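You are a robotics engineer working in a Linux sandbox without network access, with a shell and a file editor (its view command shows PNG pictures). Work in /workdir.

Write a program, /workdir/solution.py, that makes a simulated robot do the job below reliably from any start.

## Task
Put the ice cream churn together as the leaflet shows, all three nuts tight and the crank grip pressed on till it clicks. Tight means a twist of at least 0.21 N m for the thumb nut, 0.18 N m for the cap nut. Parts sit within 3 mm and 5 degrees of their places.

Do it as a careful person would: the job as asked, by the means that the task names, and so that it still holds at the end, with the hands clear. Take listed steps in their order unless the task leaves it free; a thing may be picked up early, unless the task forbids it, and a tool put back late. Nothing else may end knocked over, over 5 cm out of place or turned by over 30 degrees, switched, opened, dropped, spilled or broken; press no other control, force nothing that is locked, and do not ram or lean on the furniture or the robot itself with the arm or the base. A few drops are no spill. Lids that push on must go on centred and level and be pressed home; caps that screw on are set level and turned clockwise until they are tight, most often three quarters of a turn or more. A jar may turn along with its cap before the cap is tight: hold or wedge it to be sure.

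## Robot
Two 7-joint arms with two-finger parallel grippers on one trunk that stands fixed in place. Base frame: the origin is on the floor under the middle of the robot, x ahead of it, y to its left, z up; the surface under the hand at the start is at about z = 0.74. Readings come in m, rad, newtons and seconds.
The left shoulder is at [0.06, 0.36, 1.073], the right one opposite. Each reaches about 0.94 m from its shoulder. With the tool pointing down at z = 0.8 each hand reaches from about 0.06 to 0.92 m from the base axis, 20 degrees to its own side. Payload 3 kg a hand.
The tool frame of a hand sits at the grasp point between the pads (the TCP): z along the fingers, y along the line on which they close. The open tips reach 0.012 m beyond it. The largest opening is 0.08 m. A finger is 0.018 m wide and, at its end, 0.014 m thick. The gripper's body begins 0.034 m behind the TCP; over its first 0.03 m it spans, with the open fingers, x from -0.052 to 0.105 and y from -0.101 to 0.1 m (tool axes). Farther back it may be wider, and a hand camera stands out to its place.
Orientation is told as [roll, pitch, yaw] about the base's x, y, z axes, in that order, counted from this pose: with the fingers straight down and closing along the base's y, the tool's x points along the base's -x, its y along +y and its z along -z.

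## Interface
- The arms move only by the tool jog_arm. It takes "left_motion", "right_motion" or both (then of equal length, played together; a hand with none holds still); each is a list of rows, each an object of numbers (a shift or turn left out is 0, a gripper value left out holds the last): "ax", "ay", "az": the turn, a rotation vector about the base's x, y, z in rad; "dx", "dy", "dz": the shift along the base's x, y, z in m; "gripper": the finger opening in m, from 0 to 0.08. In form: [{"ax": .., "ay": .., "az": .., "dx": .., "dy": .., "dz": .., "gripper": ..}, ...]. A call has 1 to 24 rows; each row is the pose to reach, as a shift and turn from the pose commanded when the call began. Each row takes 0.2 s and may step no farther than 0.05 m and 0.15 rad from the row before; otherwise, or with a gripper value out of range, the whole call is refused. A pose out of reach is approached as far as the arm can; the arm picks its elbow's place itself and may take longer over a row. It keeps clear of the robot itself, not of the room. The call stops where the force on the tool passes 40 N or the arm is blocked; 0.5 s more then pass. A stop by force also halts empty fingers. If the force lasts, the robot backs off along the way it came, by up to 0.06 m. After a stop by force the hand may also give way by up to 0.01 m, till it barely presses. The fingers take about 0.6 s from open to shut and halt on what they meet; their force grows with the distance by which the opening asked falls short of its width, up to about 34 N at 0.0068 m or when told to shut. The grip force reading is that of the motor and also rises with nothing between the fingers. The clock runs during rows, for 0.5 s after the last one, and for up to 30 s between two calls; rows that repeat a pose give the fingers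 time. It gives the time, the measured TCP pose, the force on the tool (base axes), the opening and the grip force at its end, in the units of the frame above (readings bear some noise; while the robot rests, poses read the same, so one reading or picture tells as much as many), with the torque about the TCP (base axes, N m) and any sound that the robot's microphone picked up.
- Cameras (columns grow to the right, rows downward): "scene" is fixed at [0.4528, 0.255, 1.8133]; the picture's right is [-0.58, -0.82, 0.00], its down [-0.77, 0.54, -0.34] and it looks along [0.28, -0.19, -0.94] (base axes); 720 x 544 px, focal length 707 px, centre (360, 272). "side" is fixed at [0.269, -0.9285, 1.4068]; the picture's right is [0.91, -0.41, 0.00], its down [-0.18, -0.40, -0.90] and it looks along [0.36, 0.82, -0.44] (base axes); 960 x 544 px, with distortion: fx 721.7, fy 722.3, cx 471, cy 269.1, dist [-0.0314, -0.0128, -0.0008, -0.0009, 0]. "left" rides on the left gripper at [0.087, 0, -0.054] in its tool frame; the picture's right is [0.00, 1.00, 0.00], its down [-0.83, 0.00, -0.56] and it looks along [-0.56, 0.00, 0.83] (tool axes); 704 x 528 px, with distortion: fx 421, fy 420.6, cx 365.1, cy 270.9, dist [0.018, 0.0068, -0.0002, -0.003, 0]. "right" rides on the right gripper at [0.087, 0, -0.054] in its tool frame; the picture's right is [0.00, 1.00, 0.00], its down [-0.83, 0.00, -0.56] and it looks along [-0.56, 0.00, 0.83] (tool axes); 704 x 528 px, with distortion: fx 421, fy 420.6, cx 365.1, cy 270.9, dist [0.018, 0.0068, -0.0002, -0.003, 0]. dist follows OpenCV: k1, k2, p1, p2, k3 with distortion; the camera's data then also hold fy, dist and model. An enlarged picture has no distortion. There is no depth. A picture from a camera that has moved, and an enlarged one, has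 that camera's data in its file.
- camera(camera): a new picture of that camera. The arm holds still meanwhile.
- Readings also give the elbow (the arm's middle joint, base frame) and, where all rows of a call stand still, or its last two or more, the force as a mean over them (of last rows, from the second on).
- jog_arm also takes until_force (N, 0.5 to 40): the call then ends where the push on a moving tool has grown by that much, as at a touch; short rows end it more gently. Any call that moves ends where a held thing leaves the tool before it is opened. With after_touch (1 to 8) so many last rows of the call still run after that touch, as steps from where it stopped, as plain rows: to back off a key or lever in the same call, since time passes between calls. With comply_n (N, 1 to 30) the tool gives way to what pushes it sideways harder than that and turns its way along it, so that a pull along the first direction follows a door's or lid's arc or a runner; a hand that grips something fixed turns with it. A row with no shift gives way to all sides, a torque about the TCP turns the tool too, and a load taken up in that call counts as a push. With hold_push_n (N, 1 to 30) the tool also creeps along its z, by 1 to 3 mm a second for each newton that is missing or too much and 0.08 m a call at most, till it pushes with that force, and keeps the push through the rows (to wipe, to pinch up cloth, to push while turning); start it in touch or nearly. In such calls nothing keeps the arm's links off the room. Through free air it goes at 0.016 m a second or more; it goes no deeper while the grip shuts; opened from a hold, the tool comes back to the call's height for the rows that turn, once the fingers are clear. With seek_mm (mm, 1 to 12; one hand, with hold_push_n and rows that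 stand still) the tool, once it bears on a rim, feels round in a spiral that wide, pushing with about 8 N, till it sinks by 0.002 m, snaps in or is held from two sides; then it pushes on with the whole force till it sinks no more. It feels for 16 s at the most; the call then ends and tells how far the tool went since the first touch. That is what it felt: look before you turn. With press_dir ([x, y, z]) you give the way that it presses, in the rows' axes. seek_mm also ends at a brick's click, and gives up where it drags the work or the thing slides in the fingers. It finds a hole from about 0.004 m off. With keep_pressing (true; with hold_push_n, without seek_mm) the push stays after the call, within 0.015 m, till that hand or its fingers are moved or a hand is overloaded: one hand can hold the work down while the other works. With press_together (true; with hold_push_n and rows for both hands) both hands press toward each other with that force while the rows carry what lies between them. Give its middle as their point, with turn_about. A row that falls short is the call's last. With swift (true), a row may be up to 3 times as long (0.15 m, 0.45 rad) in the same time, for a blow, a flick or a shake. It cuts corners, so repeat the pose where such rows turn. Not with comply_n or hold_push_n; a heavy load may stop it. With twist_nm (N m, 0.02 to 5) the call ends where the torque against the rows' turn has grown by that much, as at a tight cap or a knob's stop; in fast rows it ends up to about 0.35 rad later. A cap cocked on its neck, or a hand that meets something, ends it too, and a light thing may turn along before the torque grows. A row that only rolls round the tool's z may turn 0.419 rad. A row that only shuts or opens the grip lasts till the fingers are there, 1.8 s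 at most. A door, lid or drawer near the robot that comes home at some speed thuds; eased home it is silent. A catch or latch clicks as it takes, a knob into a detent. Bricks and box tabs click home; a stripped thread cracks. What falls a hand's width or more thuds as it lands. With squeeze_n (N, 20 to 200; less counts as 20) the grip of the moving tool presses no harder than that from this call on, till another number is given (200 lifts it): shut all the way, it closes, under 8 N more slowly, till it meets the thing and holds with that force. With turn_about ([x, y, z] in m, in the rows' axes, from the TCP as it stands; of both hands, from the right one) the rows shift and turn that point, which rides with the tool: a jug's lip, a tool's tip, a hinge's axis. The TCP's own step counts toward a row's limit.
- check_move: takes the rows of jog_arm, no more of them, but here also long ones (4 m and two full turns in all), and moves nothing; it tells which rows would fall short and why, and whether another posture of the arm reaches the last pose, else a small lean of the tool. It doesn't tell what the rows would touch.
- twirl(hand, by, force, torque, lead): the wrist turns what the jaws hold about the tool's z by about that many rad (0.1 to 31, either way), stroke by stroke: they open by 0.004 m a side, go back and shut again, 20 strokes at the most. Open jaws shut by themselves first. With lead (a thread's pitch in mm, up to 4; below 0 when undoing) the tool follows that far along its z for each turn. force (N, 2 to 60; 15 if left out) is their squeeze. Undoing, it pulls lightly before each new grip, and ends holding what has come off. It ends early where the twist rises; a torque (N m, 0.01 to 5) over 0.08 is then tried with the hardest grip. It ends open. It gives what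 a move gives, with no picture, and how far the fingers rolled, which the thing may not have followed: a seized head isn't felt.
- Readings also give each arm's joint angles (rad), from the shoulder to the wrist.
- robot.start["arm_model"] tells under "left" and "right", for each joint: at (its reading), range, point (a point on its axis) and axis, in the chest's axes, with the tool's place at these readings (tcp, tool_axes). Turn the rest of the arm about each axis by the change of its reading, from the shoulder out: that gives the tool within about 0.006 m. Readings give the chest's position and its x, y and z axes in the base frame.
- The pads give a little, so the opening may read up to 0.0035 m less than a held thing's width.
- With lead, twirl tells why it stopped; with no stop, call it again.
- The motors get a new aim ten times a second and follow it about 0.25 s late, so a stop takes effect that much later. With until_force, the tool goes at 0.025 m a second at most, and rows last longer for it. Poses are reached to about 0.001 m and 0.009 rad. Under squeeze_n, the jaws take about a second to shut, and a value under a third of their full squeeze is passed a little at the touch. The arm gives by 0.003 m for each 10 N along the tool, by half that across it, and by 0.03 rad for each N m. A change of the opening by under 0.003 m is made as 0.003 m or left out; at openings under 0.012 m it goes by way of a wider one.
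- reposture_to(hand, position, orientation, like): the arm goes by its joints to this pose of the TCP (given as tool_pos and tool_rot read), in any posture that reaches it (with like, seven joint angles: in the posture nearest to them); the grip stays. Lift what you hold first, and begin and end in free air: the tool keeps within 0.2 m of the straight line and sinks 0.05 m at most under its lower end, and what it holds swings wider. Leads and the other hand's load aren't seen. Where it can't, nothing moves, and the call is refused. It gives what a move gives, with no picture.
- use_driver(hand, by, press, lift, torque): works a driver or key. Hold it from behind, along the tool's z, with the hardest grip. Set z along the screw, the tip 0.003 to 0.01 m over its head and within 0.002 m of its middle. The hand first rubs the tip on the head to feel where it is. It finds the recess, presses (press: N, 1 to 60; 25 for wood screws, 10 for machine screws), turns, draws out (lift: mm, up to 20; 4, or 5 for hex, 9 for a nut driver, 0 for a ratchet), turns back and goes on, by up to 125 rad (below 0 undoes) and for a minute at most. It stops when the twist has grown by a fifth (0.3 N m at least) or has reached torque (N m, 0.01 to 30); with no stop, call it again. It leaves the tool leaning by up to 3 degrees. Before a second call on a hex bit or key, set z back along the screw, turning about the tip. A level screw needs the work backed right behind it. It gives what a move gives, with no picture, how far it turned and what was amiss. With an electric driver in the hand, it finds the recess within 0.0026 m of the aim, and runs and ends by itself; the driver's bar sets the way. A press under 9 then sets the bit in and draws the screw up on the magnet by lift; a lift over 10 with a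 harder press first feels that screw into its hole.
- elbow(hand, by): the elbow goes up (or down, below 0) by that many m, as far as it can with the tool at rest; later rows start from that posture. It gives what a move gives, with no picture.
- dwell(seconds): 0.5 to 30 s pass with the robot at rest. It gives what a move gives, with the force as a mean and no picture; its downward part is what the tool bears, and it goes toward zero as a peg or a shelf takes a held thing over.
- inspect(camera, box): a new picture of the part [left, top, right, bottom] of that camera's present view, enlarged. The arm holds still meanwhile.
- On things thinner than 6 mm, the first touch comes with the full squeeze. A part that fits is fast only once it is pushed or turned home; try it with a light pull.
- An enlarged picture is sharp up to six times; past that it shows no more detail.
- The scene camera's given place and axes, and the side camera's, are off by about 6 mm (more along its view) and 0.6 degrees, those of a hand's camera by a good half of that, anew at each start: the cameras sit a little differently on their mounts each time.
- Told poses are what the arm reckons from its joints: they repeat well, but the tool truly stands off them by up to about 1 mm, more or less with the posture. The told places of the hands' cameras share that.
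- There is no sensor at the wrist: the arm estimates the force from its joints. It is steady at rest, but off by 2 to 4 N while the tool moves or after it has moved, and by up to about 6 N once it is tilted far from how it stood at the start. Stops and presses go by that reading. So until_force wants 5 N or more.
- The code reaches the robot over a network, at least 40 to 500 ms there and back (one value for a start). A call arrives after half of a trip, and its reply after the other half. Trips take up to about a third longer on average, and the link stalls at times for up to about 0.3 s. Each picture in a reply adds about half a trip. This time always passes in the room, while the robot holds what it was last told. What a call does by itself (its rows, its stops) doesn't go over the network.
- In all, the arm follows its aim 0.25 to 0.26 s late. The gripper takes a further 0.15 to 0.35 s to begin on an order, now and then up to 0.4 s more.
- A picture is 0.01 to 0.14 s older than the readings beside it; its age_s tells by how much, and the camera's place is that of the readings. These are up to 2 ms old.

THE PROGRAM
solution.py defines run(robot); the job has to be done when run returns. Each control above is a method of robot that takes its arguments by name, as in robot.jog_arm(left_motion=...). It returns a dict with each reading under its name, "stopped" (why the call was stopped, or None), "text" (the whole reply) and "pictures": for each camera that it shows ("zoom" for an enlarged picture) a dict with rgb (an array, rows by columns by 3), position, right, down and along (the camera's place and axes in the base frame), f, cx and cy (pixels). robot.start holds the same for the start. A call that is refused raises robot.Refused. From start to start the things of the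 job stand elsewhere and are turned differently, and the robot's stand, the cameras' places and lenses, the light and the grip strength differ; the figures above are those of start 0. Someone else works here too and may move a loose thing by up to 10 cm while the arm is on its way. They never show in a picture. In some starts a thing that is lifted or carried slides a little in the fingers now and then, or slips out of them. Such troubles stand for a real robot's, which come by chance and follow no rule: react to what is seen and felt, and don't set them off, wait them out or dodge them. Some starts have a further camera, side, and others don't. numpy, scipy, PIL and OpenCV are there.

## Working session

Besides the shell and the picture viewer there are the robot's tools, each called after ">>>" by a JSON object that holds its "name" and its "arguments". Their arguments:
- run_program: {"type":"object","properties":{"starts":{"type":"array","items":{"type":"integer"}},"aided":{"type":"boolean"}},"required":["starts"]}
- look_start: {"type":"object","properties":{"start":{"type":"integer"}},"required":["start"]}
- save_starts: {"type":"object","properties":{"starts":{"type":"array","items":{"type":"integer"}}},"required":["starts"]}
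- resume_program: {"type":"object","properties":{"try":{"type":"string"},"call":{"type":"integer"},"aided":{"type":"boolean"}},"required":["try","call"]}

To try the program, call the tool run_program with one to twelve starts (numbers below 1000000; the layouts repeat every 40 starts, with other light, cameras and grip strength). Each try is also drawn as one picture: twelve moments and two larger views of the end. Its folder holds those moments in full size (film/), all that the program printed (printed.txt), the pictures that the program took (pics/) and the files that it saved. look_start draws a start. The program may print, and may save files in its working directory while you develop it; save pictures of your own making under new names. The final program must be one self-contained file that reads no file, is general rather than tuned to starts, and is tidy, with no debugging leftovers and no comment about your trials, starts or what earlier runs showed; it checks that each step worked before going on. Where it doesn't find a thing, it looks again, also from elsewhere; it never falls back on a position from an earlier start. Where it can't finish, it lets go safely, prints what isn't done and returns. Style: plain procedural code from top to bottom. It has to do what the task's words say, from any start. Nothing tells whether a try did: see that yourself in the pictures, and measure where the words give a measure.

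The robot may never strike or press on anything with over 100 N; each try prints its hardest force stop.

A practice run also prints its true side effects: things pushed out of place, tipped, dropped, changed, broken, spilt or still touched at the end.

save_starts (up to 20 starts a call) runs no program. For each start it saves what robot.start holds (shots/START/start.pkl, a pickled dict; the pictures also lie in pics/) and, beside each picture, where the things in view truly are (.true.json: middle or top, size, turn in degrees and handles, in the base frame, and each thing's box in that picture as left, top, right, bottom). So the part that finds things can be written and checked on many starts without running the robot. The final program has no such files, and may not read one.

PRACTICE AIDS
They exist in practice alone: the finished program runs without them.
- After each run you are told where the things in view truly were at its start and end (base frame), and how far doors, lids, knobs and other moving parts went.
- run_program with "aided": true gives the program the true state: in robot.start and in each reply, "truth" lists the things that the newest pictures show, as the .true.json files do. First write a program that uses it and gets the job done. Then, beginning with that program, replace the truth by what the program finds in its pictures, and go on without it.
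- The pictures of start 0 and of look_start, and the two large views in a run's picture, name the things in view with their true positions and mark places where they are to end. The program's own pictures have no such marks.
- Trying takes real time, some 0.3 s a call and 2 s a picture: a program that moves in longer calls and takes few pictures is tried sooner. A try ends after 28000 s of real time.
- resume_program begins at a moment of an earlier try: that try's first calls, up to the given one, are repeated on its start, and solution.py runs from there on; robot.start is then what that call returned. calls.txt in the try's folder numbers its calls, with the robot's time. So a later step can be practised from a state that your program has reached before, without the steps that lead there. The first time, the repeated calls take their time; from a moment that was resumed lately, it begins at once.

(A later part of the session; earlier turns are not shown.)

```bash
    elif name != "canister" or state["setbacks"]:
        measure_churn()
    if name in things and on_seat(name, seats[0]):
        return False
    places = [things["tub"] @ seat for seat in seats]
    for _ in range(10):
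        if not survey([name]):
            raise RuntimeError("the %s is nowhere to be seen" % name)
        if pick("left", name, places, True):
            rise("left")
            return True
        if name in things:
            hand, part, spot = plan_handover(name, places)
            if pick(hand, part, [spot], False):
                rise(hand)
                put_down(hand, spot)
    raise RuntimeError("the %s could not be brought within reach" % name)


def hold_over(name, seats, height):
    """Holds a part this high over the easiest of its seats, which are given in the tub's frame; gives that place."""
    places = [things["tub"] @ seat for seat in seats]
    place = best_place("left", name, inv(state["held"]["left"][1]), state["width"], places, True)[1]
    carry("left", shifted(place, dz=height))
    if not measure_held("left"):
        raise RuntimeError("the %s does not sit in the fingers as it was taken" % name)
    if not churn_in_place("left"):
        raise RuntimeError("the churn is not where it stood")
    return place


''')
cut('src/70_handle.py','def slide_on(',None,'''def slide_on(goal, entry, probes=PROBES):
    """Lowers the held part to the goal, above which the fit begins at the height entry.

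    Where it comes to bear too high, it is lifted and tried again a little off.
    """
    name, in_hand = state["held"]["left"]
    target = goal @ inv(in_hand)
    move("left", shifted(target, dz=max(tool("left")[2, 3] - target[2, 3], entry + 0.004)))
    short = entry + 0.004 + lower("left", shifted(target, dz=entry + 0.004), 0.002)
    for probe in probes:
        target = goal @ probe @ inv(in_hand)
        settle("left", shifted(target, dz=short))
        short = lower("left", shifted(target, dz=-0.006), 0.0012, 7) - 0.006
        note("slide", name, tool("left") @ in_hand, short=short, force=np.array(reading("left", "wrist_force")) / 1000)  #D
        check_hold("left")
        if short < min(0.003, entry / 2):
            return
        rise("left", 0.004)
        short += 0.004
        if short > entry + 0.016:
            break
    rise("left", 0.02)
    raise RuntimeError("the %s does not go to its place" % name)


def press(force):
    """Presses down with this force and eases off; gives the lowest height of the tool."""
    jog("left", [{"dz": 0.0}] * 12, hold_push_n=force)
    note("press", force, tool("left")[:3, 3], np.array(reading("left", "wrist_force")) / 1000)  #D
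    return tool("left")[2, 3]


def touch_top(name, height, opening):
    """Brings the fingertips, this far apart, down on the top of a part; gives the tool's height if it were home."""
    over = hand_pose(*things[name][:2, 3], things[name][2, 3] + height + 0.012, yaw_and_lean(tool("left"))[0])
    rise("left", max(over[2, 3] + 0.015 - tool("left")[2, 3], 0.001))
    move("left", shifted(over, dz=tool("left")[2, 3] - over[2, 3]))
    grip("left", opening)
    move("left", shifted(over, dz=0.015), 0.012)
    settle("left", shifted(over, dz=0.015))
    lower("left", shifted(over, dz=-0.005), 0.0015)
    return over[2, 3]


''')
EOF
cat > src/80_steps.py <<'EOF'
# ---------------------------------------------------------------- the steps of the leaflet

ANY_TURN = np.radians(np.arange(0, 360, 15))
EITHER_WAY = (0, np.pi)
FORK_START = (0.56, -0.1, 1.03)
CRANK_AT_FORK = FORK_HEADING + np.pi + 0.03


def seats_at(x, height, turns):
    return [upright(x, 0, height, turn) for turn in turns]


def on_axis(height):
    """Where the dasher's shaft passes this height above the table."""
    return apply(things["dasher"], (0, 0, TABLE + height - things["dasher"][2, 3]))


def centred(pose, point):
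    return shifted(pose, *(point[:2] - pose[:2, 3]))


def assume_home(name, point, height):
    things[name] = upright(*point[:2], TABLE + height, yaw_of(things[name]))


def confirm(name):
    """Looks whether a part that has been let go sits where it is taken to be, and counts it to the churn if so."""
    rise("left")
    pose, score = locate(name, things[name], look_at("left", name), 0.004, 0.55 if "nut" in name else 0.1)
    note("confirm", name, score, pose, off=pose[:3, 3] - things[name][:3, 3])  #D
    if score < 0.3 or norm(pose[:3, 3] - things[name][:3, 3]) > 0.0035:
        raise RuntimeError("the %s does not sit in its place" % name)
    things[name] = pose
    state["seated"].append(name)


def place_tub():
    """Finds all parts, and draws the tub a little way over the table where the arms need that."""
    if not survey(list(LOOKS)):
        raise RuntimeError("not to be seen: " + ", ".join(name for name in LOOKS if name not in things))
    for _ in range(4):
        measure_churn()
        place = plan_tub(state.setdefault("tub at first", things["tub"]))
        if norm(place - things["tub"]) < 0.008:
            return
        if not pick("left", "tub", [place], False):
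            raise RuntimeError("the left hand cannot get at the tub")
        lower("left", place @ inv(state["held"]["left"][1]), 0.003, 25)
        release("left")
        assume_home("tub", things["tub"][:3, 3], 0)
        rise("left", 0.08)
    raise RuntimeError("the tub could not be brought within reach")


def seat_canister():
    seats = seats_at(0, 0.014, ANY_TURN)
    if fetch("canister", seats):
        slide_on(hold_over("canister", seats, 0.105), 0.014)
        release("left")
    assume_home("canister", things["tub"][:3, 3], 0.014)
    confirm("canister")


def seat_dasher():
    seats = seats_at(0, 0.018, EITHER_WAY)
    if fetch("dasher", seats):
        slide_on(centred(hold_over("dasher", seats, 0.115), things["canister"][:3, 3]), 0.012, PROBES[:7])
        release("left")
        rise("left")
        assume_home("dasher", things["canister"][:3, 3], 0.018)
    if not measure_shaft("left", 0.09):
        raise RuntimeError("the dasher does not stand in the canister")
    state["seated"].append("dasher")


def seat_lid():
    seats = seats_at(0, 0.1075, ANY_TURN)
    if fetch("lid", seats):
        place = centred(hold_over("lid", seats, 0.08), things["canister"][:3, 3])
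        measure_shaft("left", 0.03)
        slide_on(centred(shifted(place, dz=0.028), on_axis(0.16)), 0.0145)
        target = place @ inv(state["held"]["left"][1])
        settle("left", shifted(target, dz=0.012))
        lower("left", shifted(target, dz=-0.004), 0.0012, 12)
        release("left")
    for name, height in (("lid", 0.1075), ("dasher", 0.018)):
        assume_home(name, things["canister"][:3, 3], height)
    home = touch_top("lid", 0.025, 0.02)
    lowest = min(press(force) for force in (15, 22, 29))
    rise("left", 0.012)
    grip("left", 0.05)
    if lowest > home + 0.0015:
        raise RuntimeError("the lid does not go home")
    confirm("lid")


def seat_bridge():
    seats = seats_at(0, 0.136, EITHER_WAY)
    if fetch("bridge", seats):
        turns = [upright(0, 0, 0, turn) for turn in (0.012, -0.012)]
        slide_on(hold_over("bridge", seats, 0.052), 0.026, PROBES[:7] + turns)
        release("left")
    assume_home("bridge", things["tub"][:3, 3], 0.136)
    confirm("bridge")


def twist():
    """Turns the nut between the jaws on in small steps; gives the twist that it bore, read as it is let go."""
    turns = np.arange(-5, 6) * np.pi / 3
    turn = turns[abs(wrist_turn("left", tool("left")) + turns - 1.0).argmin()]
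    move("left", tool("left") @ frame(turn=(0, 0, -turn - 0.08)))
    jog("left", [{"az": -0.04}, {"az": -0.08}, {"az": -0.08}])
    free, opening = reading("left", "wrist_torque")[2], reading("left", "opening")
    jog("left", [{"gripper": 0.0}], squeeze_n=200)
    for _ in range(30):
        jog("left", [{"az": -0.04}] * 2)
        if reading("left", "wrist_torque")[2] - free > 0.33:
            break
    borne = reading("left", "wrist_torque")[2]
    grip("left", opening)
    note("twist", free, borne, reading("left", "wrist_torque")[2], steps=_ + 1)  #D
    return min(borne - free, borne - reading("left", "wrist_torque")[2] + 0.03)


def screw_down(name, height):
    """Runs a nut that is set on its thread down to this height, and tightens it."""
    if "left" not in state["held"]:
        target = hand_pose(*apply(things[name], (0, 0, 0.017)), wrap(yaw_of(things[name]), np.pi / 3))
        travel("left", shifted(target, dz=0.04), 0.044)
        lower("left", target)
    state["held"].pop("left", None)
    lowest = TABLE + height + 0.015
    for _ in range(9):
        if tool("left")[2, 3] < lowest:
            rise("left", lowest - tool("left")[2, 3])
        reply = send("twirl", hand="left", by=25, force=15, torque=0.3, lead=1)
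        note("twirl", name, tool("left")[:3, 3], reply["stopped"])  #D
        if reply["stopped"] and twist() > 0.27:
            things[name] = upright(*tool("left")[:2, 3], TABLE + height, yaw_and_lean(tool("left"))[0])
            return
    raise RuntimeError("the %s does not come tight" % name)


def seat_thumb_nut(name, x):
    seats = seats_at(x, 0.148, ANY_TURN)
    if fetch(name, seats):
        place = hold_over(name, seats, 0.034)
        stud = things["tub"] @ upright(x, 0, 0)
        picture = seen_past(look("left", apply(stud, STUD["cloud"])), "tub")
        pose, score = fit(STUD, stud, picture, (0.003, 0.003, 0, 0, 0, 0), 0.0005)
        note("stud", name, score, pose[:3, 3], off=pose[:3, 3] - stud[:3, 3])  #D
        slide_on(centred(shifted(place, dz=0.006), (pose if score > 0.4 else stud)[:3, 3]), 0.008)
    screw_down(name, 0.148)
    confirm(name)


def swing(centre, angle):
    """Takes the left hand round the upright axis through this point."""
    pivot, count = frame(centre), int(abs(angle) / 0.04) + 1
    follow("left", [pivot @ upright(0, 0, 0, angle * (index + 1) / count) @ inv(pivot) @ tool("left") for index in range(count)])


def measure_crank():
    """Measures which way the crank points; it may droop until the cap nut is tight."""
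    spread = (0.001, 0.001, 0.001, 0.03, 0.1, 0.1)
    picture = seen_past(look_at("left", "crank"), "crank", "dasher")
    pose, score = fit(SHAPES["crank"], things["crank"], picture, (0.001, 0.001, 0, 0, 0.2, 0.25), spread=spread)
    if score < 0.5:
        picture = seen_past(look("left"), "crank", "dasher", "grip")
        guesses = [upright(*on_axis(0.1495), turn) for turn in np.radians(np.arange(0, 360, 24))]
        fits = [fit(SHAPES["crank"], guess, picture, (0.002, 0.002, 0, 0, 0.2, 0.25), spread=spread) for guess in guesses]
        pose, score = max(fits + [(pose, score + 0.05)], key=lambda fit: fit[1])
    note("crank", "crank", score, pose)  #D
    if score < 0.4:
        raise RuntimeError("the crank is not to be seen on the shaft")
    things["crank"] = pose


def turn_crank(yaw, tolerance):
    """Turns the crank by its pin, or by the grip on that, until it points this way."""
    height = 0.0475 if "grip" in state["seated"] else 0.03
    for _ in range(6):
        travel("left", hand_pose(*apply(things["crank"], (PIN_X, 0, 0.1)), FORK_HEADING), 0.044)
        measure_crank()
        angle = wrap(yaw - yaw_of(things["crank"]))
        note("turn", np.degrees(angle))  #D
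        if abs(angle) < tolerance:
            return
        angle = np.clip(angle, -1.2, 1.2)
        target = hand_pose(*apply(things["crank"], (PIN_X, 0, height)), wrap(yaw_of(things["crank"]) + angle / 2, np.pi) - angle / 2)
        travel("left", shifted(target, dz=0.04))
        if lower("left", target) > 0.003:
            raise RuntimeError("the fingers met something on their way to the crank")
        grip("left", 0)
        swing(things["crank"][:3, 3], angle)
        grip("left", 0.044)
        rise("left")
        things["crank"] = upright(*things["crank"][:3, 3], yaw_of(things["crank"]) + angle)
        if "grip" in state["seated"]:
            things["grip"] = things["crank"] @ upright(PIN_X, 0, 0.0105)
    raise RuntimeError("the crank does not stay as it is turned")


def seat_crank():
    seats = seats_at(0, 0.1495, [-np.pi / 2])
    if fetch("crank", seats):
        place = hold_over("crank", seats, 0.042)
        measure_shaft("left", 0.025)
        place = centred(place, on_axis(0.16)) @ upright(0, 0, 0, wrap(yaw_of(things["dasher"]) - yaw_of(place), np.pi / 2))
        slide_on(place, 0.0095, [upright(0, 0, 0, turn) for turn in (0, 0.12, -0.12, 0.24, -0.24)] + PROBES[1:7])
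        crank = tool("left") @ state["held"]["left"][1]
        rise("left", 0.001)
        swing(crank[:3, 3], wrap(CRANK_AT_FORK - yaw_of(crank)))
        release("left")
        rise("left")
    measure_crank()
    if not on_seat("crank", seats[0]) or things["crank"][2, 3] > TABLE + 0.154:
        raise RuntimeError("the crank does not sit on the square of the shaft")
    state["seated"].append("crank")


def straight(hand, target, step=0.04, **options):
    """Moves the tool along a line, turning it the shortest way."""
    start = tool(hand)
    shift, turn = target[:3, 3] - start[:3, 3], turn_of(target @ inv(start))
    count = int(max(norm(shift) / step, norm(turn) / 0.12)) + 1
    shares = (np.arange(count) + 1) / count
    return follow(hand, [shifted(frame(start[:3, 3], turn * share) @ frame(turn=turn_of(start)), *shift * share)
                         for share in shares], **options)


def fork_crank():
    """Sets the fingers of the right hand on either side of the crank, so that it cannot turn along with the nut."""
    park("right")
    travel("right", hand_pose(0.54, -0.26, 1.03), 0.048)
    send("reposture_to", hand="right", position=FORK_START, orientation=[0, -np.pi / 2 - 0.03, FORK_HEADING],
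         like=[1.45, 1.15, -0.9, 1.55, -2.3, 0.65, -2.9])
    state["forked"] = True
    churn = centred(things["tub"], on_axis(0.16))
    straight("right", fork_pose(churn, 0.15))
    straight("right", fork_pose(churn, 0.11), 0.02)
    for _ in range(3):
        straight("right", fork_pose(churn, 0.06), 0.003, until_force=8)
    if norm(tool("right")[:3, 3] - fork_pose(churn, 0.06)[:3, 3]) > 0.004:
        raise RuntimeError("the right hand cannot get at the crank")
    grip("right", 0.034)


def unfork():
    if state["forked"]:
        grip("right", 0.048)
        if tool("right")[2, 3] < 0.95:
            straight("right", backed(tool("right"), 0.09), 0.015)
        straight("right", shifted(tool("right"), *(FORK_START - tool("right")[:3, 3])))
        send("reposture_to", hand="right", position=[0.54, -0.3, 1.03], orientation=[0, 0, 0], like=[0.1, 0, 0, 2.2, 0, 0.9, 0.1])
        state["forked"] = False


def seat_cap_nut():
    seats = seats_at(0, 0.161, ANY_TURN)
    if "left" not in state["held"]:
        turn_crank(CRANK_AT_FORK, 0.14)
    if fetch("cap nut", seats):
        place = hold_over("cap nut", seats, 0.03)
        measure_shaft("left", 0.025)
        slide_on(centred(shifted(place, dz=0.006), on_axis(0.17)), 0.004)
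    fork_crank()
    screw_down("cap nut", 0.161)
    unfork()
    things["crank"] = upright(*things["cap nut"][:2, 3], TABLE + 0.1495, CRANK_AT_FORK - 0.15)
    confirm("cap nut")


def seat_grip():
    if "left" not in state["held"]:
        turn_crank(yaw_of(things["tub"]) - np.pi / 2, 0.6)
    pin = inv(things["tub"]) @ things["crank"] @ upright(PIN_X, 0, 0)
    seats = [upright(*pin[:2, 3], 0.16, turn) for turn in ANY_TURN]
    if fetch("grip", seats):
        place = hold_over("grip", seats, 0.046)
        measure_crank()
        state["heard"] = ""
        slide_on(centred(shifted(place, dz=0.002), apply(things["crank"], (PIN_X, 0, 0.03))), 0.0245)
        release("left")
    assume_home("grip", things["grip"][:3, 3], 0.16)
    touch_top("grip", 0.046, 0)
    for force in (14, 21, 28, 34):
        if "snap" not in state["heard"]:
            press(force)
    rise("left", 0.012)
    grip("left", 0.044)
    if "snap" not in state["heard"]:
        raise RuntimeError("the grip does not click home")
    confirm("grip")


def square_crank():
    """Sets the crank square to the bridge, toward the robot."""
    measure_churn()
    turn_crank(yaw_of(things["tub"]) - np.pi / 2, 0.025)


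EOF
cat > src/90_run.py <<'EOF'
STEPS = [
    ("place the tub", None, place_tub),
    ("seat the canister", "canister", seat_canister),
    ("seat the dasher", "dasher", seat_dasher),
    ("press on the lid", "lid", seat_lid),
    ("lay on the bridge", "bridge", seat_bridge),
    ("tighten the first thumb nut", "first nut", lambda: seat_thumb_nut("first nut", STUD_X)),
    ("tighten the second thumb nut", "second nut", lambda: seat_thumb_nut("second nut", -STUD_X)),
    ("put on the crank", "crank", seat_crank),
    ("tighten the cap nut", "cap nut", seat_cap_nut),
    ("press on the grip", "grip", seat_grip),
    ("set the crank square", None, square_crank),
]
MOST_SETBACKS = 6


def recover(name):
    """Frees the hands after a setback. The part in work stays in the left hand for one more try, or is searched anew."""
    unfork()
    state["failed poses"] += [state["aim"]] if state["aim"] is not None else []
    state.update({"aim": None, "empty spots": []})
    for hand in SIGN:
        check_hold(hand)
        if hand not in state["held"]:
            if tool(hand)[2, 3] < 0.99:
                grip(hand, max(reading(hand, "opening"), 0.044))
                rise(hand)
        elif hand == "right" or state["held"][hand][0] != name or state["setbacks"] % 2 == 0:
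            put_down(hand, state["spot"])
    if name and "left" not in state["held"]:
        things.pop(name, None)


def run(robot):
    state.update({"robot": robot, "readings": robot.start, "mount": {hand: MOUNT for hand in SIGN}, "back": 0.9,
                  "held": {}, "seated": [], "forked": False, "heard": "",
                  "setbacks": 0, "aim": None, "failed poses": [], "empty spots": []})
    steps = list(STEPS)
    while steps and state["setbacks"] < MOST_SETBACKS:
        title, name, step = steps[0]
        note("== " + title)  #D
        try:
            if state["setbacks"]:
                recover(name)
            step()
            steps.pop(0)
            state.update({"setbacks": 0, "failed poses": [], "empty spots": []})
        except Exception as setback:
            print("Setback while trying to %s: %s" % (title, setback))
            on_setback(setback)  #D
            state["setbacks"] += 1
    for _ in range(2):
        try:
            if steps:
                recover(None)
            park("left")
            park("right")
            break
        except Exception as setback:
            print("Setback while clearing the hands: %s" % setback)
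    print("Not done: " + "; ".join(title for title, _, _ in steps) if steps else "The churn is put together.")
EOF
cat >> dev/rec.py <<'EOF'
def on_setback(e):
    if not isinstance(e,RuntimeError): _tb.print_exc(file=__import__('sys').stdout)
    if 'slipped' in str(e):
        print('  EVENT',str(e),'left',_f(tool('left')),'right',_f(tool('right')),'tub',_f(things['tub']))
        state['show truth']=str(e).split(' slipped')[0][4:]
_send2=send
def send(control, **a):
    r=_send2(control, **a)
    n=state.get('show truth')
    if n and r.get('truth') and control=='inspect':
        key={'first nut':'thumb nut','second nut':'thumb nut'}.get(n,n)
        for t in r['truth']:
            if NAMES.get(t['name'])==key: print('  EVENT truth',n,t['centre'],'yaw',t['yaw'],'tilt',t['tilt'],t['foot_top_z']); state['show truth']=None
    return r
_run=run
def run(robot):
    try: _run(robot)
    finally: dump()
EOF
cat > dev/fast.py <<'EOF'
def screw_down(name, height):
    if 'left' in state['held']: release("left")
def fork_crank(): pass
_confirm=confirm
def confirm(name):
    if 'nut' in name: rise('left'); state['seated'].append(name)
    else: _confirm(name)
STEPS.pop()
EOF
sed -i 's/^def dump():/def dump():/; s/_pk.dump(LOG,open(.log.pkl.,.wb.)); print(. .\*1500)/_pk.dump(LOG,open("log.pkl","wb")); print(" "*1200); print("END",len(state["seated"]),"seated"); print(" "*1200)/' dev/rec.py
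dev/mk dev/fast.py; cat dev/test_plan.py; sed -n 1,30p dev/viz.py
```

```text
1662 solution.py
import sys,time,json,glob; sys.path.insert(0,'/workdir/dev')
from ds import *
M.note=lambda *a,**k:None
def layout(s):
    T={}
    for f in glob.glob(f'/workdir/shots/{s}/pics/*.true.json'):
        for t in json.load(open(f))['things']: T[(t['name'],tuple(t['centre']))]=t
    return M.true_things(list(T.values()))
def setup(s):
    M.things.clear(); M.things.update(layout(s)); M.things['stand']=M.upright(*M.things['dasher'][:2,3],.74)
    M.state.update(held={},seated=[],readings={h+k:v for h in('left','right') for k,v in(('_tool_pos',[.47,.42*M.SIGN[h],1.03]),('_tool_rot',[0,0,0]),('_opening',.08))})
    M.state['back']=max(.9,max(M.apply(T,M.SHAPES[n]['footprint'])[:,0].max() for n,T in M.things.items() if n!='stand')+.02)
ANY=np.radians(np.arange(0,360,15))
def show(p,name):
    c,g,w,pl=p; yaw,lean=M.yaw_and_lean(M.things[name]@g)
    return '%.1f(l%.2f x%d)'%(c,np.linalg.norm(lean),g[0,3]*1000 if name in('bridge','crank') else 0)
if __name__=='__main__':
  for s in map(int,sys.argv[1:]):
    setup(s); out=[]; t0=time.time(); U=M.upright; tub=M.things['tub']
    new=M.plan_tub(tub); d=(new-tub)[:2,3]*1000; txt='tub %d,%d %.0fs '%(*d.round(),time.time()-t0)
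    if d.any():
        p=M.plan('left','tub',[new],False); txt+=show(p,'tub') if p else 'NONE'
    out.append(txt); M.things['tub']=tub=new
    for name,seats in (('canister',[U(0,0,.014,a) for a in ANY]),('dasher',[U(0,0,.018,a) for a in (0,np.pi)]),('lid',[U(0,0,.1075,a) for a in ANY]),('bridge',[U(0,0,.136,a) for a in (0,np.pi)]),
        ('first nut',[U(-.096,0,.148,a) for a in ANY]),('second nut',[U(.096,0,.148,a) for a in ANY]),('crank',[U(0,0,.1495,-np.pi/2)]),('cap nut',[U(0,0,.161,a) for a in ANY]),('grip',[U(0,-.0547,.16,a) for a in ANY])):
        pl=[tub@a for a in seats]; p=M.plan('left',name,pl,True); txt=name[:6]+' '
        for k in range(4):
            if p is not None: break
            try:
                h,n,spot=M.plan_handover(name); q=M.plan(h,n,[spot],False); txt+=h[0].upper()+(n[:4] if n!=name else '')+show(q,n)+'>%d,%d '%tuple(spot[:2,3]*1000); M.things[n]=spot; p=M.plan('left',name,pl,True)
            except RuntimeError as e: txt+='FAIL '; break
        out.append(txt+(show(p,name) if p else 'NONE')); M.things[name]=p[3] if p else pl[0]; M.state['seated'].append(name)
    print(s,'%.0fs'%(time.time()-t0),' | '.join(out).replace('(l0.00 x0)','').replace(' x0',''),flush=True)
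import sys, glob, types, cv2, numpy as np
sys.path.insert(0,'/workdir/dev')
from data import *
np.set_printoptions(precision=4,suppress=True,linewidth=220)
def source(upto=99):
    return ''.join(open(f).read() for f in sorted(glob.glob('/workdir/src/*.py')) if int(f.split('/')[-1][:2])<=upto)
M=types.ModuleType('M'); exec(compile(source(),'solution','exec'),M.__dict__)
def told(p):
    T=np.eye(4); T[:3,:3]=M.Rotation.from_matrix(np.array([p['right'],p['down'],p['along']]).T).as_matrix(); T[:3,3]=p['position']; return T
def draw(picture, items, scale=1, gamma=0.7, crop=None):
    im=(255*(np.clip(picture['rgb'],0,255)/255.)**gamma).astype(np.uint8)
    im=cv2.resize(im,None,fx=scale,fy=scale,interpolation=cv2.INTER_CUBIC); allp=[]
    for k,(shape,pose) in enumerate(items):
        pts,_,_=M.edges(shape,pose,picture,500)
        if not len(pts): continue
        uv=(M.project(picture,M.apply(pose,pts))+.5)*scale-.5; allp.append(uv)
        for u,v in uv: cv2.circle(im,(int(u*16),int(v*16)),12,[(0,255,255),(0,255,0),(80,80,255),(255,0,255)][k%4],-1,cv2.LINE_AA,4)
    if crop and allp:
        uv=np.vstack(allp); c=(uv.min(0)+uv.max(0))/2; w=max((uv.max(0)-uv.min(0))*[1,4/3])/2*crop
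        A=np.array([[1,0,w-c[0]],[0,1,w*.75-c[1]]]); im=cv2.warpAffine(im,A,(int(2*w),int(1.5*w)))
    return im
```

```bash
cd /workdir && ls . src dev runs && wc -l src/*.py
```

```text
.:
dev
pics
runs
shots
show.py
solution.py
src
start0

dev:
base0.py
data.py
ds.py
fast.py
k2.py
kin.py
mk
mont.py
ov.py
pr
rec.py
straight.py
sv.pkl
test_find.py
test_plan.py
tune.py
viz.py

runs:
002_start0
004_start0
005_start0
006_start0
007_start0
008_start12
009_start12
010_start12
011_start12
012_start12
013_start12
014_start12
015_start12
016_start12
017_start0
017_start1
017_start10
017_start11
017_start2
017_start3
017_start4
017_start5
017_start6
017_start7
017_start8
017_start9
018_start1
018_start2
018_start3
018_start5
018_start7
018_start9
019_start12
019_start5
020_start12
021_start11
021_start12
021_start4
022_start1
022_start11
022_start12
022_start2
022_start4
022_start5
023_start0
023_start10
023_start13
023_start14
023_start15
023_start16
023_start3
023_start5
023_start6
023_start7
023_start8
023_start9

src:
10_geometry.py
20_shapes.py
30_fit.py
35_find.py
40_motion.py
50_look.py
60_plan.py
70_handle.py
80_steps.py
90_run.py
   56 src/10_geometry.py
  124 src/20_shapes.py
  165 src/30_fit.py
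  118 src/35_find.py
  195 src/40_motion.py
  189 src/50_look.py
  209 src/60_plan.py
  171 src/70_handle.py
  302 src/80_steps.py
   61 src/90_run.py
 1590 total
```

```bash
cd /workdir && cat src/0*.py src/10*.py src/20*.py
```

```text
"""Puts the ice cream churn together as its leaflet shows.

The left arm assembles. The right arm brings over what the left cannot reach
and holds the crank while the cap nut is tightened. Parts are found by fitting
the edges of their known shapes to the pictures of the hand cameras.
"""
import itertools

import cv2
import numpy as np
from scipy.spatial import ConvexHull, cKDTree
from scipy.spatial.transform import Rotation

# ---------------------------------------------------------------- frames

TABLE = 0.74
DOWN = np.diag([-1.0, 1.0, -1.0, 1.0])
inv = np.linalg.inv
norm = np.linalg.norm


def frame(position=(0, 0, 0), turn=(0, 0, 0)):
    pose = np.eye(4)
    pose[:3, :3] = Rotation.from_rotvec(turn).as_matrix()
    pose[:3, 3] = position
    return pose


def upright(x, y, z, yaw=0.0):
    return frame((x, y, z), (0, 0, yaw))


def apply(pose, points):
    return np.asarray(points, float) @ pose[:3, :3].T + pose[:3, 3]


def turn_of(pose):
    return Rotation.from_matrix(pose[:3, :3]).as_rotvec()


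def yaw_of(pose):
    return np.arctan2(pose[1, 0], pose[0, 0])


def roll_of(pose):
    return np.arctan2(pose[2, 1], pose[2, 2])


def shifted(pose, dx=0.0, dy=0.0, dz=0.0):
    return frame((dx, dy, dz)) @ pose


def wrap(angle, period=2 * np.pi):
    return (angle + period / 2) % period - period / 2


# ---------------------------------------------------------------- shapes of the parts (given in mm)
# A part's frame has its origin under its middle, z up and x along its length.


def loop(corners, z):
    corners = np.vstack([corners, corners[:1]])
    return np.c_[corners, np.full(len(corners), z)] / 1000


def circle(radius, z, x=0.0, sides=36, lobes=0.0):
    angles = np.arange(sides) * 2 * np.pi / sides
    radii = radius + lobes * np.cos(6 * angles)
    return loop(np.c_[x + radii * np.cos(angles), radii * np.sin(angles)], z)


def oblong(half_x, half_y, z, x=0.0, cut=0.01):
    half = np.array([(half_x, cut - half_y), (half_x, half_y - cut), (half_x - cut, half_y), (cut - half_x, half_y)])
    return loop(np.vstack([half, -half]) + (x, 0), z)


def turned(profile, x=0.0, sides=24):
    return [circle(radius, z, x, sides) for radius, z in profile]


def spaced(lines, count):
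    """So many points, evenly spread along the lines, with their tangents."""
    starts = np.vstack([line[:-1] for line in lines])
    spans = np.vstack([np.diff(line, axis=0) for line in lines])
    lengths = norm(spans, axis=1) + 1e-9
    ends = np.cumsum(lengths)
    along = (np.arange(count) + 0.5) * ends[-1] / count
    index = np.searchsorted(ends, along)
    tangents = spans[index] / lengths[index, None]
    return starts[index] + spans[index] - tangents * (ends[index] - along)[:, None], tangents


def solid(rings):
    corners = np.vstack(rings)
    return corners, np.unique(ConvexHull(corners).equations.round(7), axis=0)


def shape(bodies=(), lines=(), masks=()):
    """bodies are convex stacks of rings that show their outline, masks only hide, lines are further edges."""
    rings = []
    for body in (*bodies, *masks):
        for low, high in zip(body, body[1:]):
            count = int(abs(high[0, 2] - low[0, 2]) / 0.008) + 2
            rings += [low + (high - low) * share for share in np.linspace(0, 1, count)]
    length = sum(norm(np.diff(ring, axis=0), axis=1).sum() for ring in rings)
    return dict(solids=[solid(body) for body in bodies], masks=[solid(body) for body in masks],
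                lines=list(lines), cloud=spaced(rings, int(length / 0.004) + 1)[0] if rings else None)


STUD_X = 0.096
PIN_X = 0.0547


def crank_plate(z):
    head, end = circle(13.8, z, 0, 12)[3:10], circle(10.9, z, 54.5, 12)[[9, 10, 11, 0, 1, 2, 3]]
    return np.vstack([head, end, head[:1]])


def tub_shape():
    bodies = [turned([(78, 0), (86, 96.8)], sides=48)]
    for x in (-96, 96):
        bodies += [[oblong(12, 12, z, x, 1) for z in (59, 136)], turned([(3, 136), (3, 160), (2, 162)], x, 12)]
    return shape(bodies, [circle(86, 96.8, sides=48), circle(76, 96.8, sides=48)])


def dasher_shape(foot, sides=()):
    bodies = [turned([(7, foot), (7, 132)]), [oblong(4.3, 4.3, z) for z in (132, 141)],
              turned([(3, 141), (3, 151), (2, 153)], sides=12)]
    for side in sides:
        bodies.append([oblong(4.2, 2.5, z, side * 33.8) for z in (20, 81)])
        bodies += [[oblong(12, 2.5, z + up, side * 18.5) for up in (0, 8.5)] for z in (20, 46.2, 72.5)]
    return shape(bodies, [circle(7, 132), oblong(4.3, 4.3, 141)], [turned([(5, 0), (5, foot)], sides=12)])


THUMB_NUT = shape(masks=[[circle(12.5, z, lobes=0.95) for z in (4.3, 15)], turned([(9, 0), (9, 4.3)])],
                  lines=[circle(13.1, 14.7, lobes=0.95), circle(13.1, 4.3, lobes=0.95), circle(3.35, 15, lobes=0.25),
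                         circle(9, 0), circle(3.35, 0, lobes=0.25)])
BRIDGE_HOLES = shape(lines=[circle(8.2, 12), circle(3.75, 12, -96), circle(3.75, 12, 96)])
SHAPES = {
    "tub": tub_shape(),
    "canister": shape(masks=[turned([(44.9, 0), (44.9, 100)], sides=48)],
                      lines=[circle(44.9, 100, sides=48), circle(42.4, 100, sides=48)]),
    "dasher": dasher_shape(19, (-1, 1)),
    "stand": shape([turned([(40, 0), (40, 21), (8, 21)], sides=36)], [circle(40, 21)]),
    "lid": shape([turned([(47, 6.6), (47, 10.1)], sides=48), turned([(15.7, 10.1), (15.7, 25)])],
                 [circle(15.7, 25), circle(7.6, 25)]),
    "bridge": shape([[oblong(112, 16, z, cut=6) for z in (0.5, 12)]], [oblong(112, 16, 12, cut=6)] + BRIDGE_HOLES["lines"]),
    "first nut": THUMB_NUT,
    "second nut": THUMB_NUT,
    "crank": shape([[crank_plate(0), crank_plate(11.5)], turned([(4, 11.5), (4, 34.6), (2.9, 37)], 54.7, 12)],
                   [crank_plate(11.5), oblong(4.75, 4.75, 11.5)]),
    "cap nut": shape([[circle(12.8, 0, lobes=0.95), circle(12.8, 17, lobes=0.95), circle(4, 21)]],
                     [circle(12.8, 17, lobes=0.95)]),
    "grip": shape([turned([(10.4, 0), (10.4, 12.2), (12.9, 30.5), (12, 41.6), (9.6, 44.5), (6.5, 46)])]),
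}
FULL_CANISTER = shape([turned([(44.9, 0), (44.9, 100)], sides=48)], SHAPES["canister"]["lines"])
SHAFT = dasher_shape(110)
STUD = shape([turned([(3, 148), (3, 160), (2, 162)], sides=12)], [circle(2, 162)])

PAD_EDGES = np.array([[(5.9, 40, 11.7), (5.9, 50.3, 11.7)], [(8.5, 40, -5), (8.5, 49.3, -5)],
                      [(-8.5, 40, -5), (-8.5, 48, -5)], [(-8.5, 40, -5), (-8.5, 40, 1)],
                      [(8.5, 49.3, -5), (8.5, 49.3, 9)], [(8.5, 48, -5), (-8.5, 48, -5)],
                      [(8.5, 54, -5), (8.5, 54, 9)]]) / 1000
OPEN_PADS = shape(lines=[edge * (1, side, 1) for edge in PAD_EDGES for side in (-1, 1)])


def hand_boxes(opening):
    """Lower and upper corners, in the tool's frame, of the fingers (first four), body, camera and wrist."""
    inner = 500 * opening
    finger = np.array([[(-9, inner, -5), (9, inner + 14, 12)], [(-11, inner + 8, -34), (11, inner + 27, -5)]])
    rest = np.array([[(-23, -102, -100), (23, 102, -34)], [(-30, -65, -100), (30, 65, -50)],
                     [(-53, -28, -100), (-30, 28, -45)], [(23, -17, -90), (108, 17, -35)],
                     [(-37, -100, -155), (37, 100, -100)], [(-48, -48, -260), (48, 48, -100)]])
    return np.sort(np.vstack([finger, finger * (1, -1, 1), rest]), axis=1) / 1000


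def box_corners(boxes):
    return np.array([[(box[i, 0], box[j, 1], box[k, 2]) for i, j, k in np.ndindex(2, 2, 2)] for box in boxes])

cat: 'src/0*.py': No such file or directory
```

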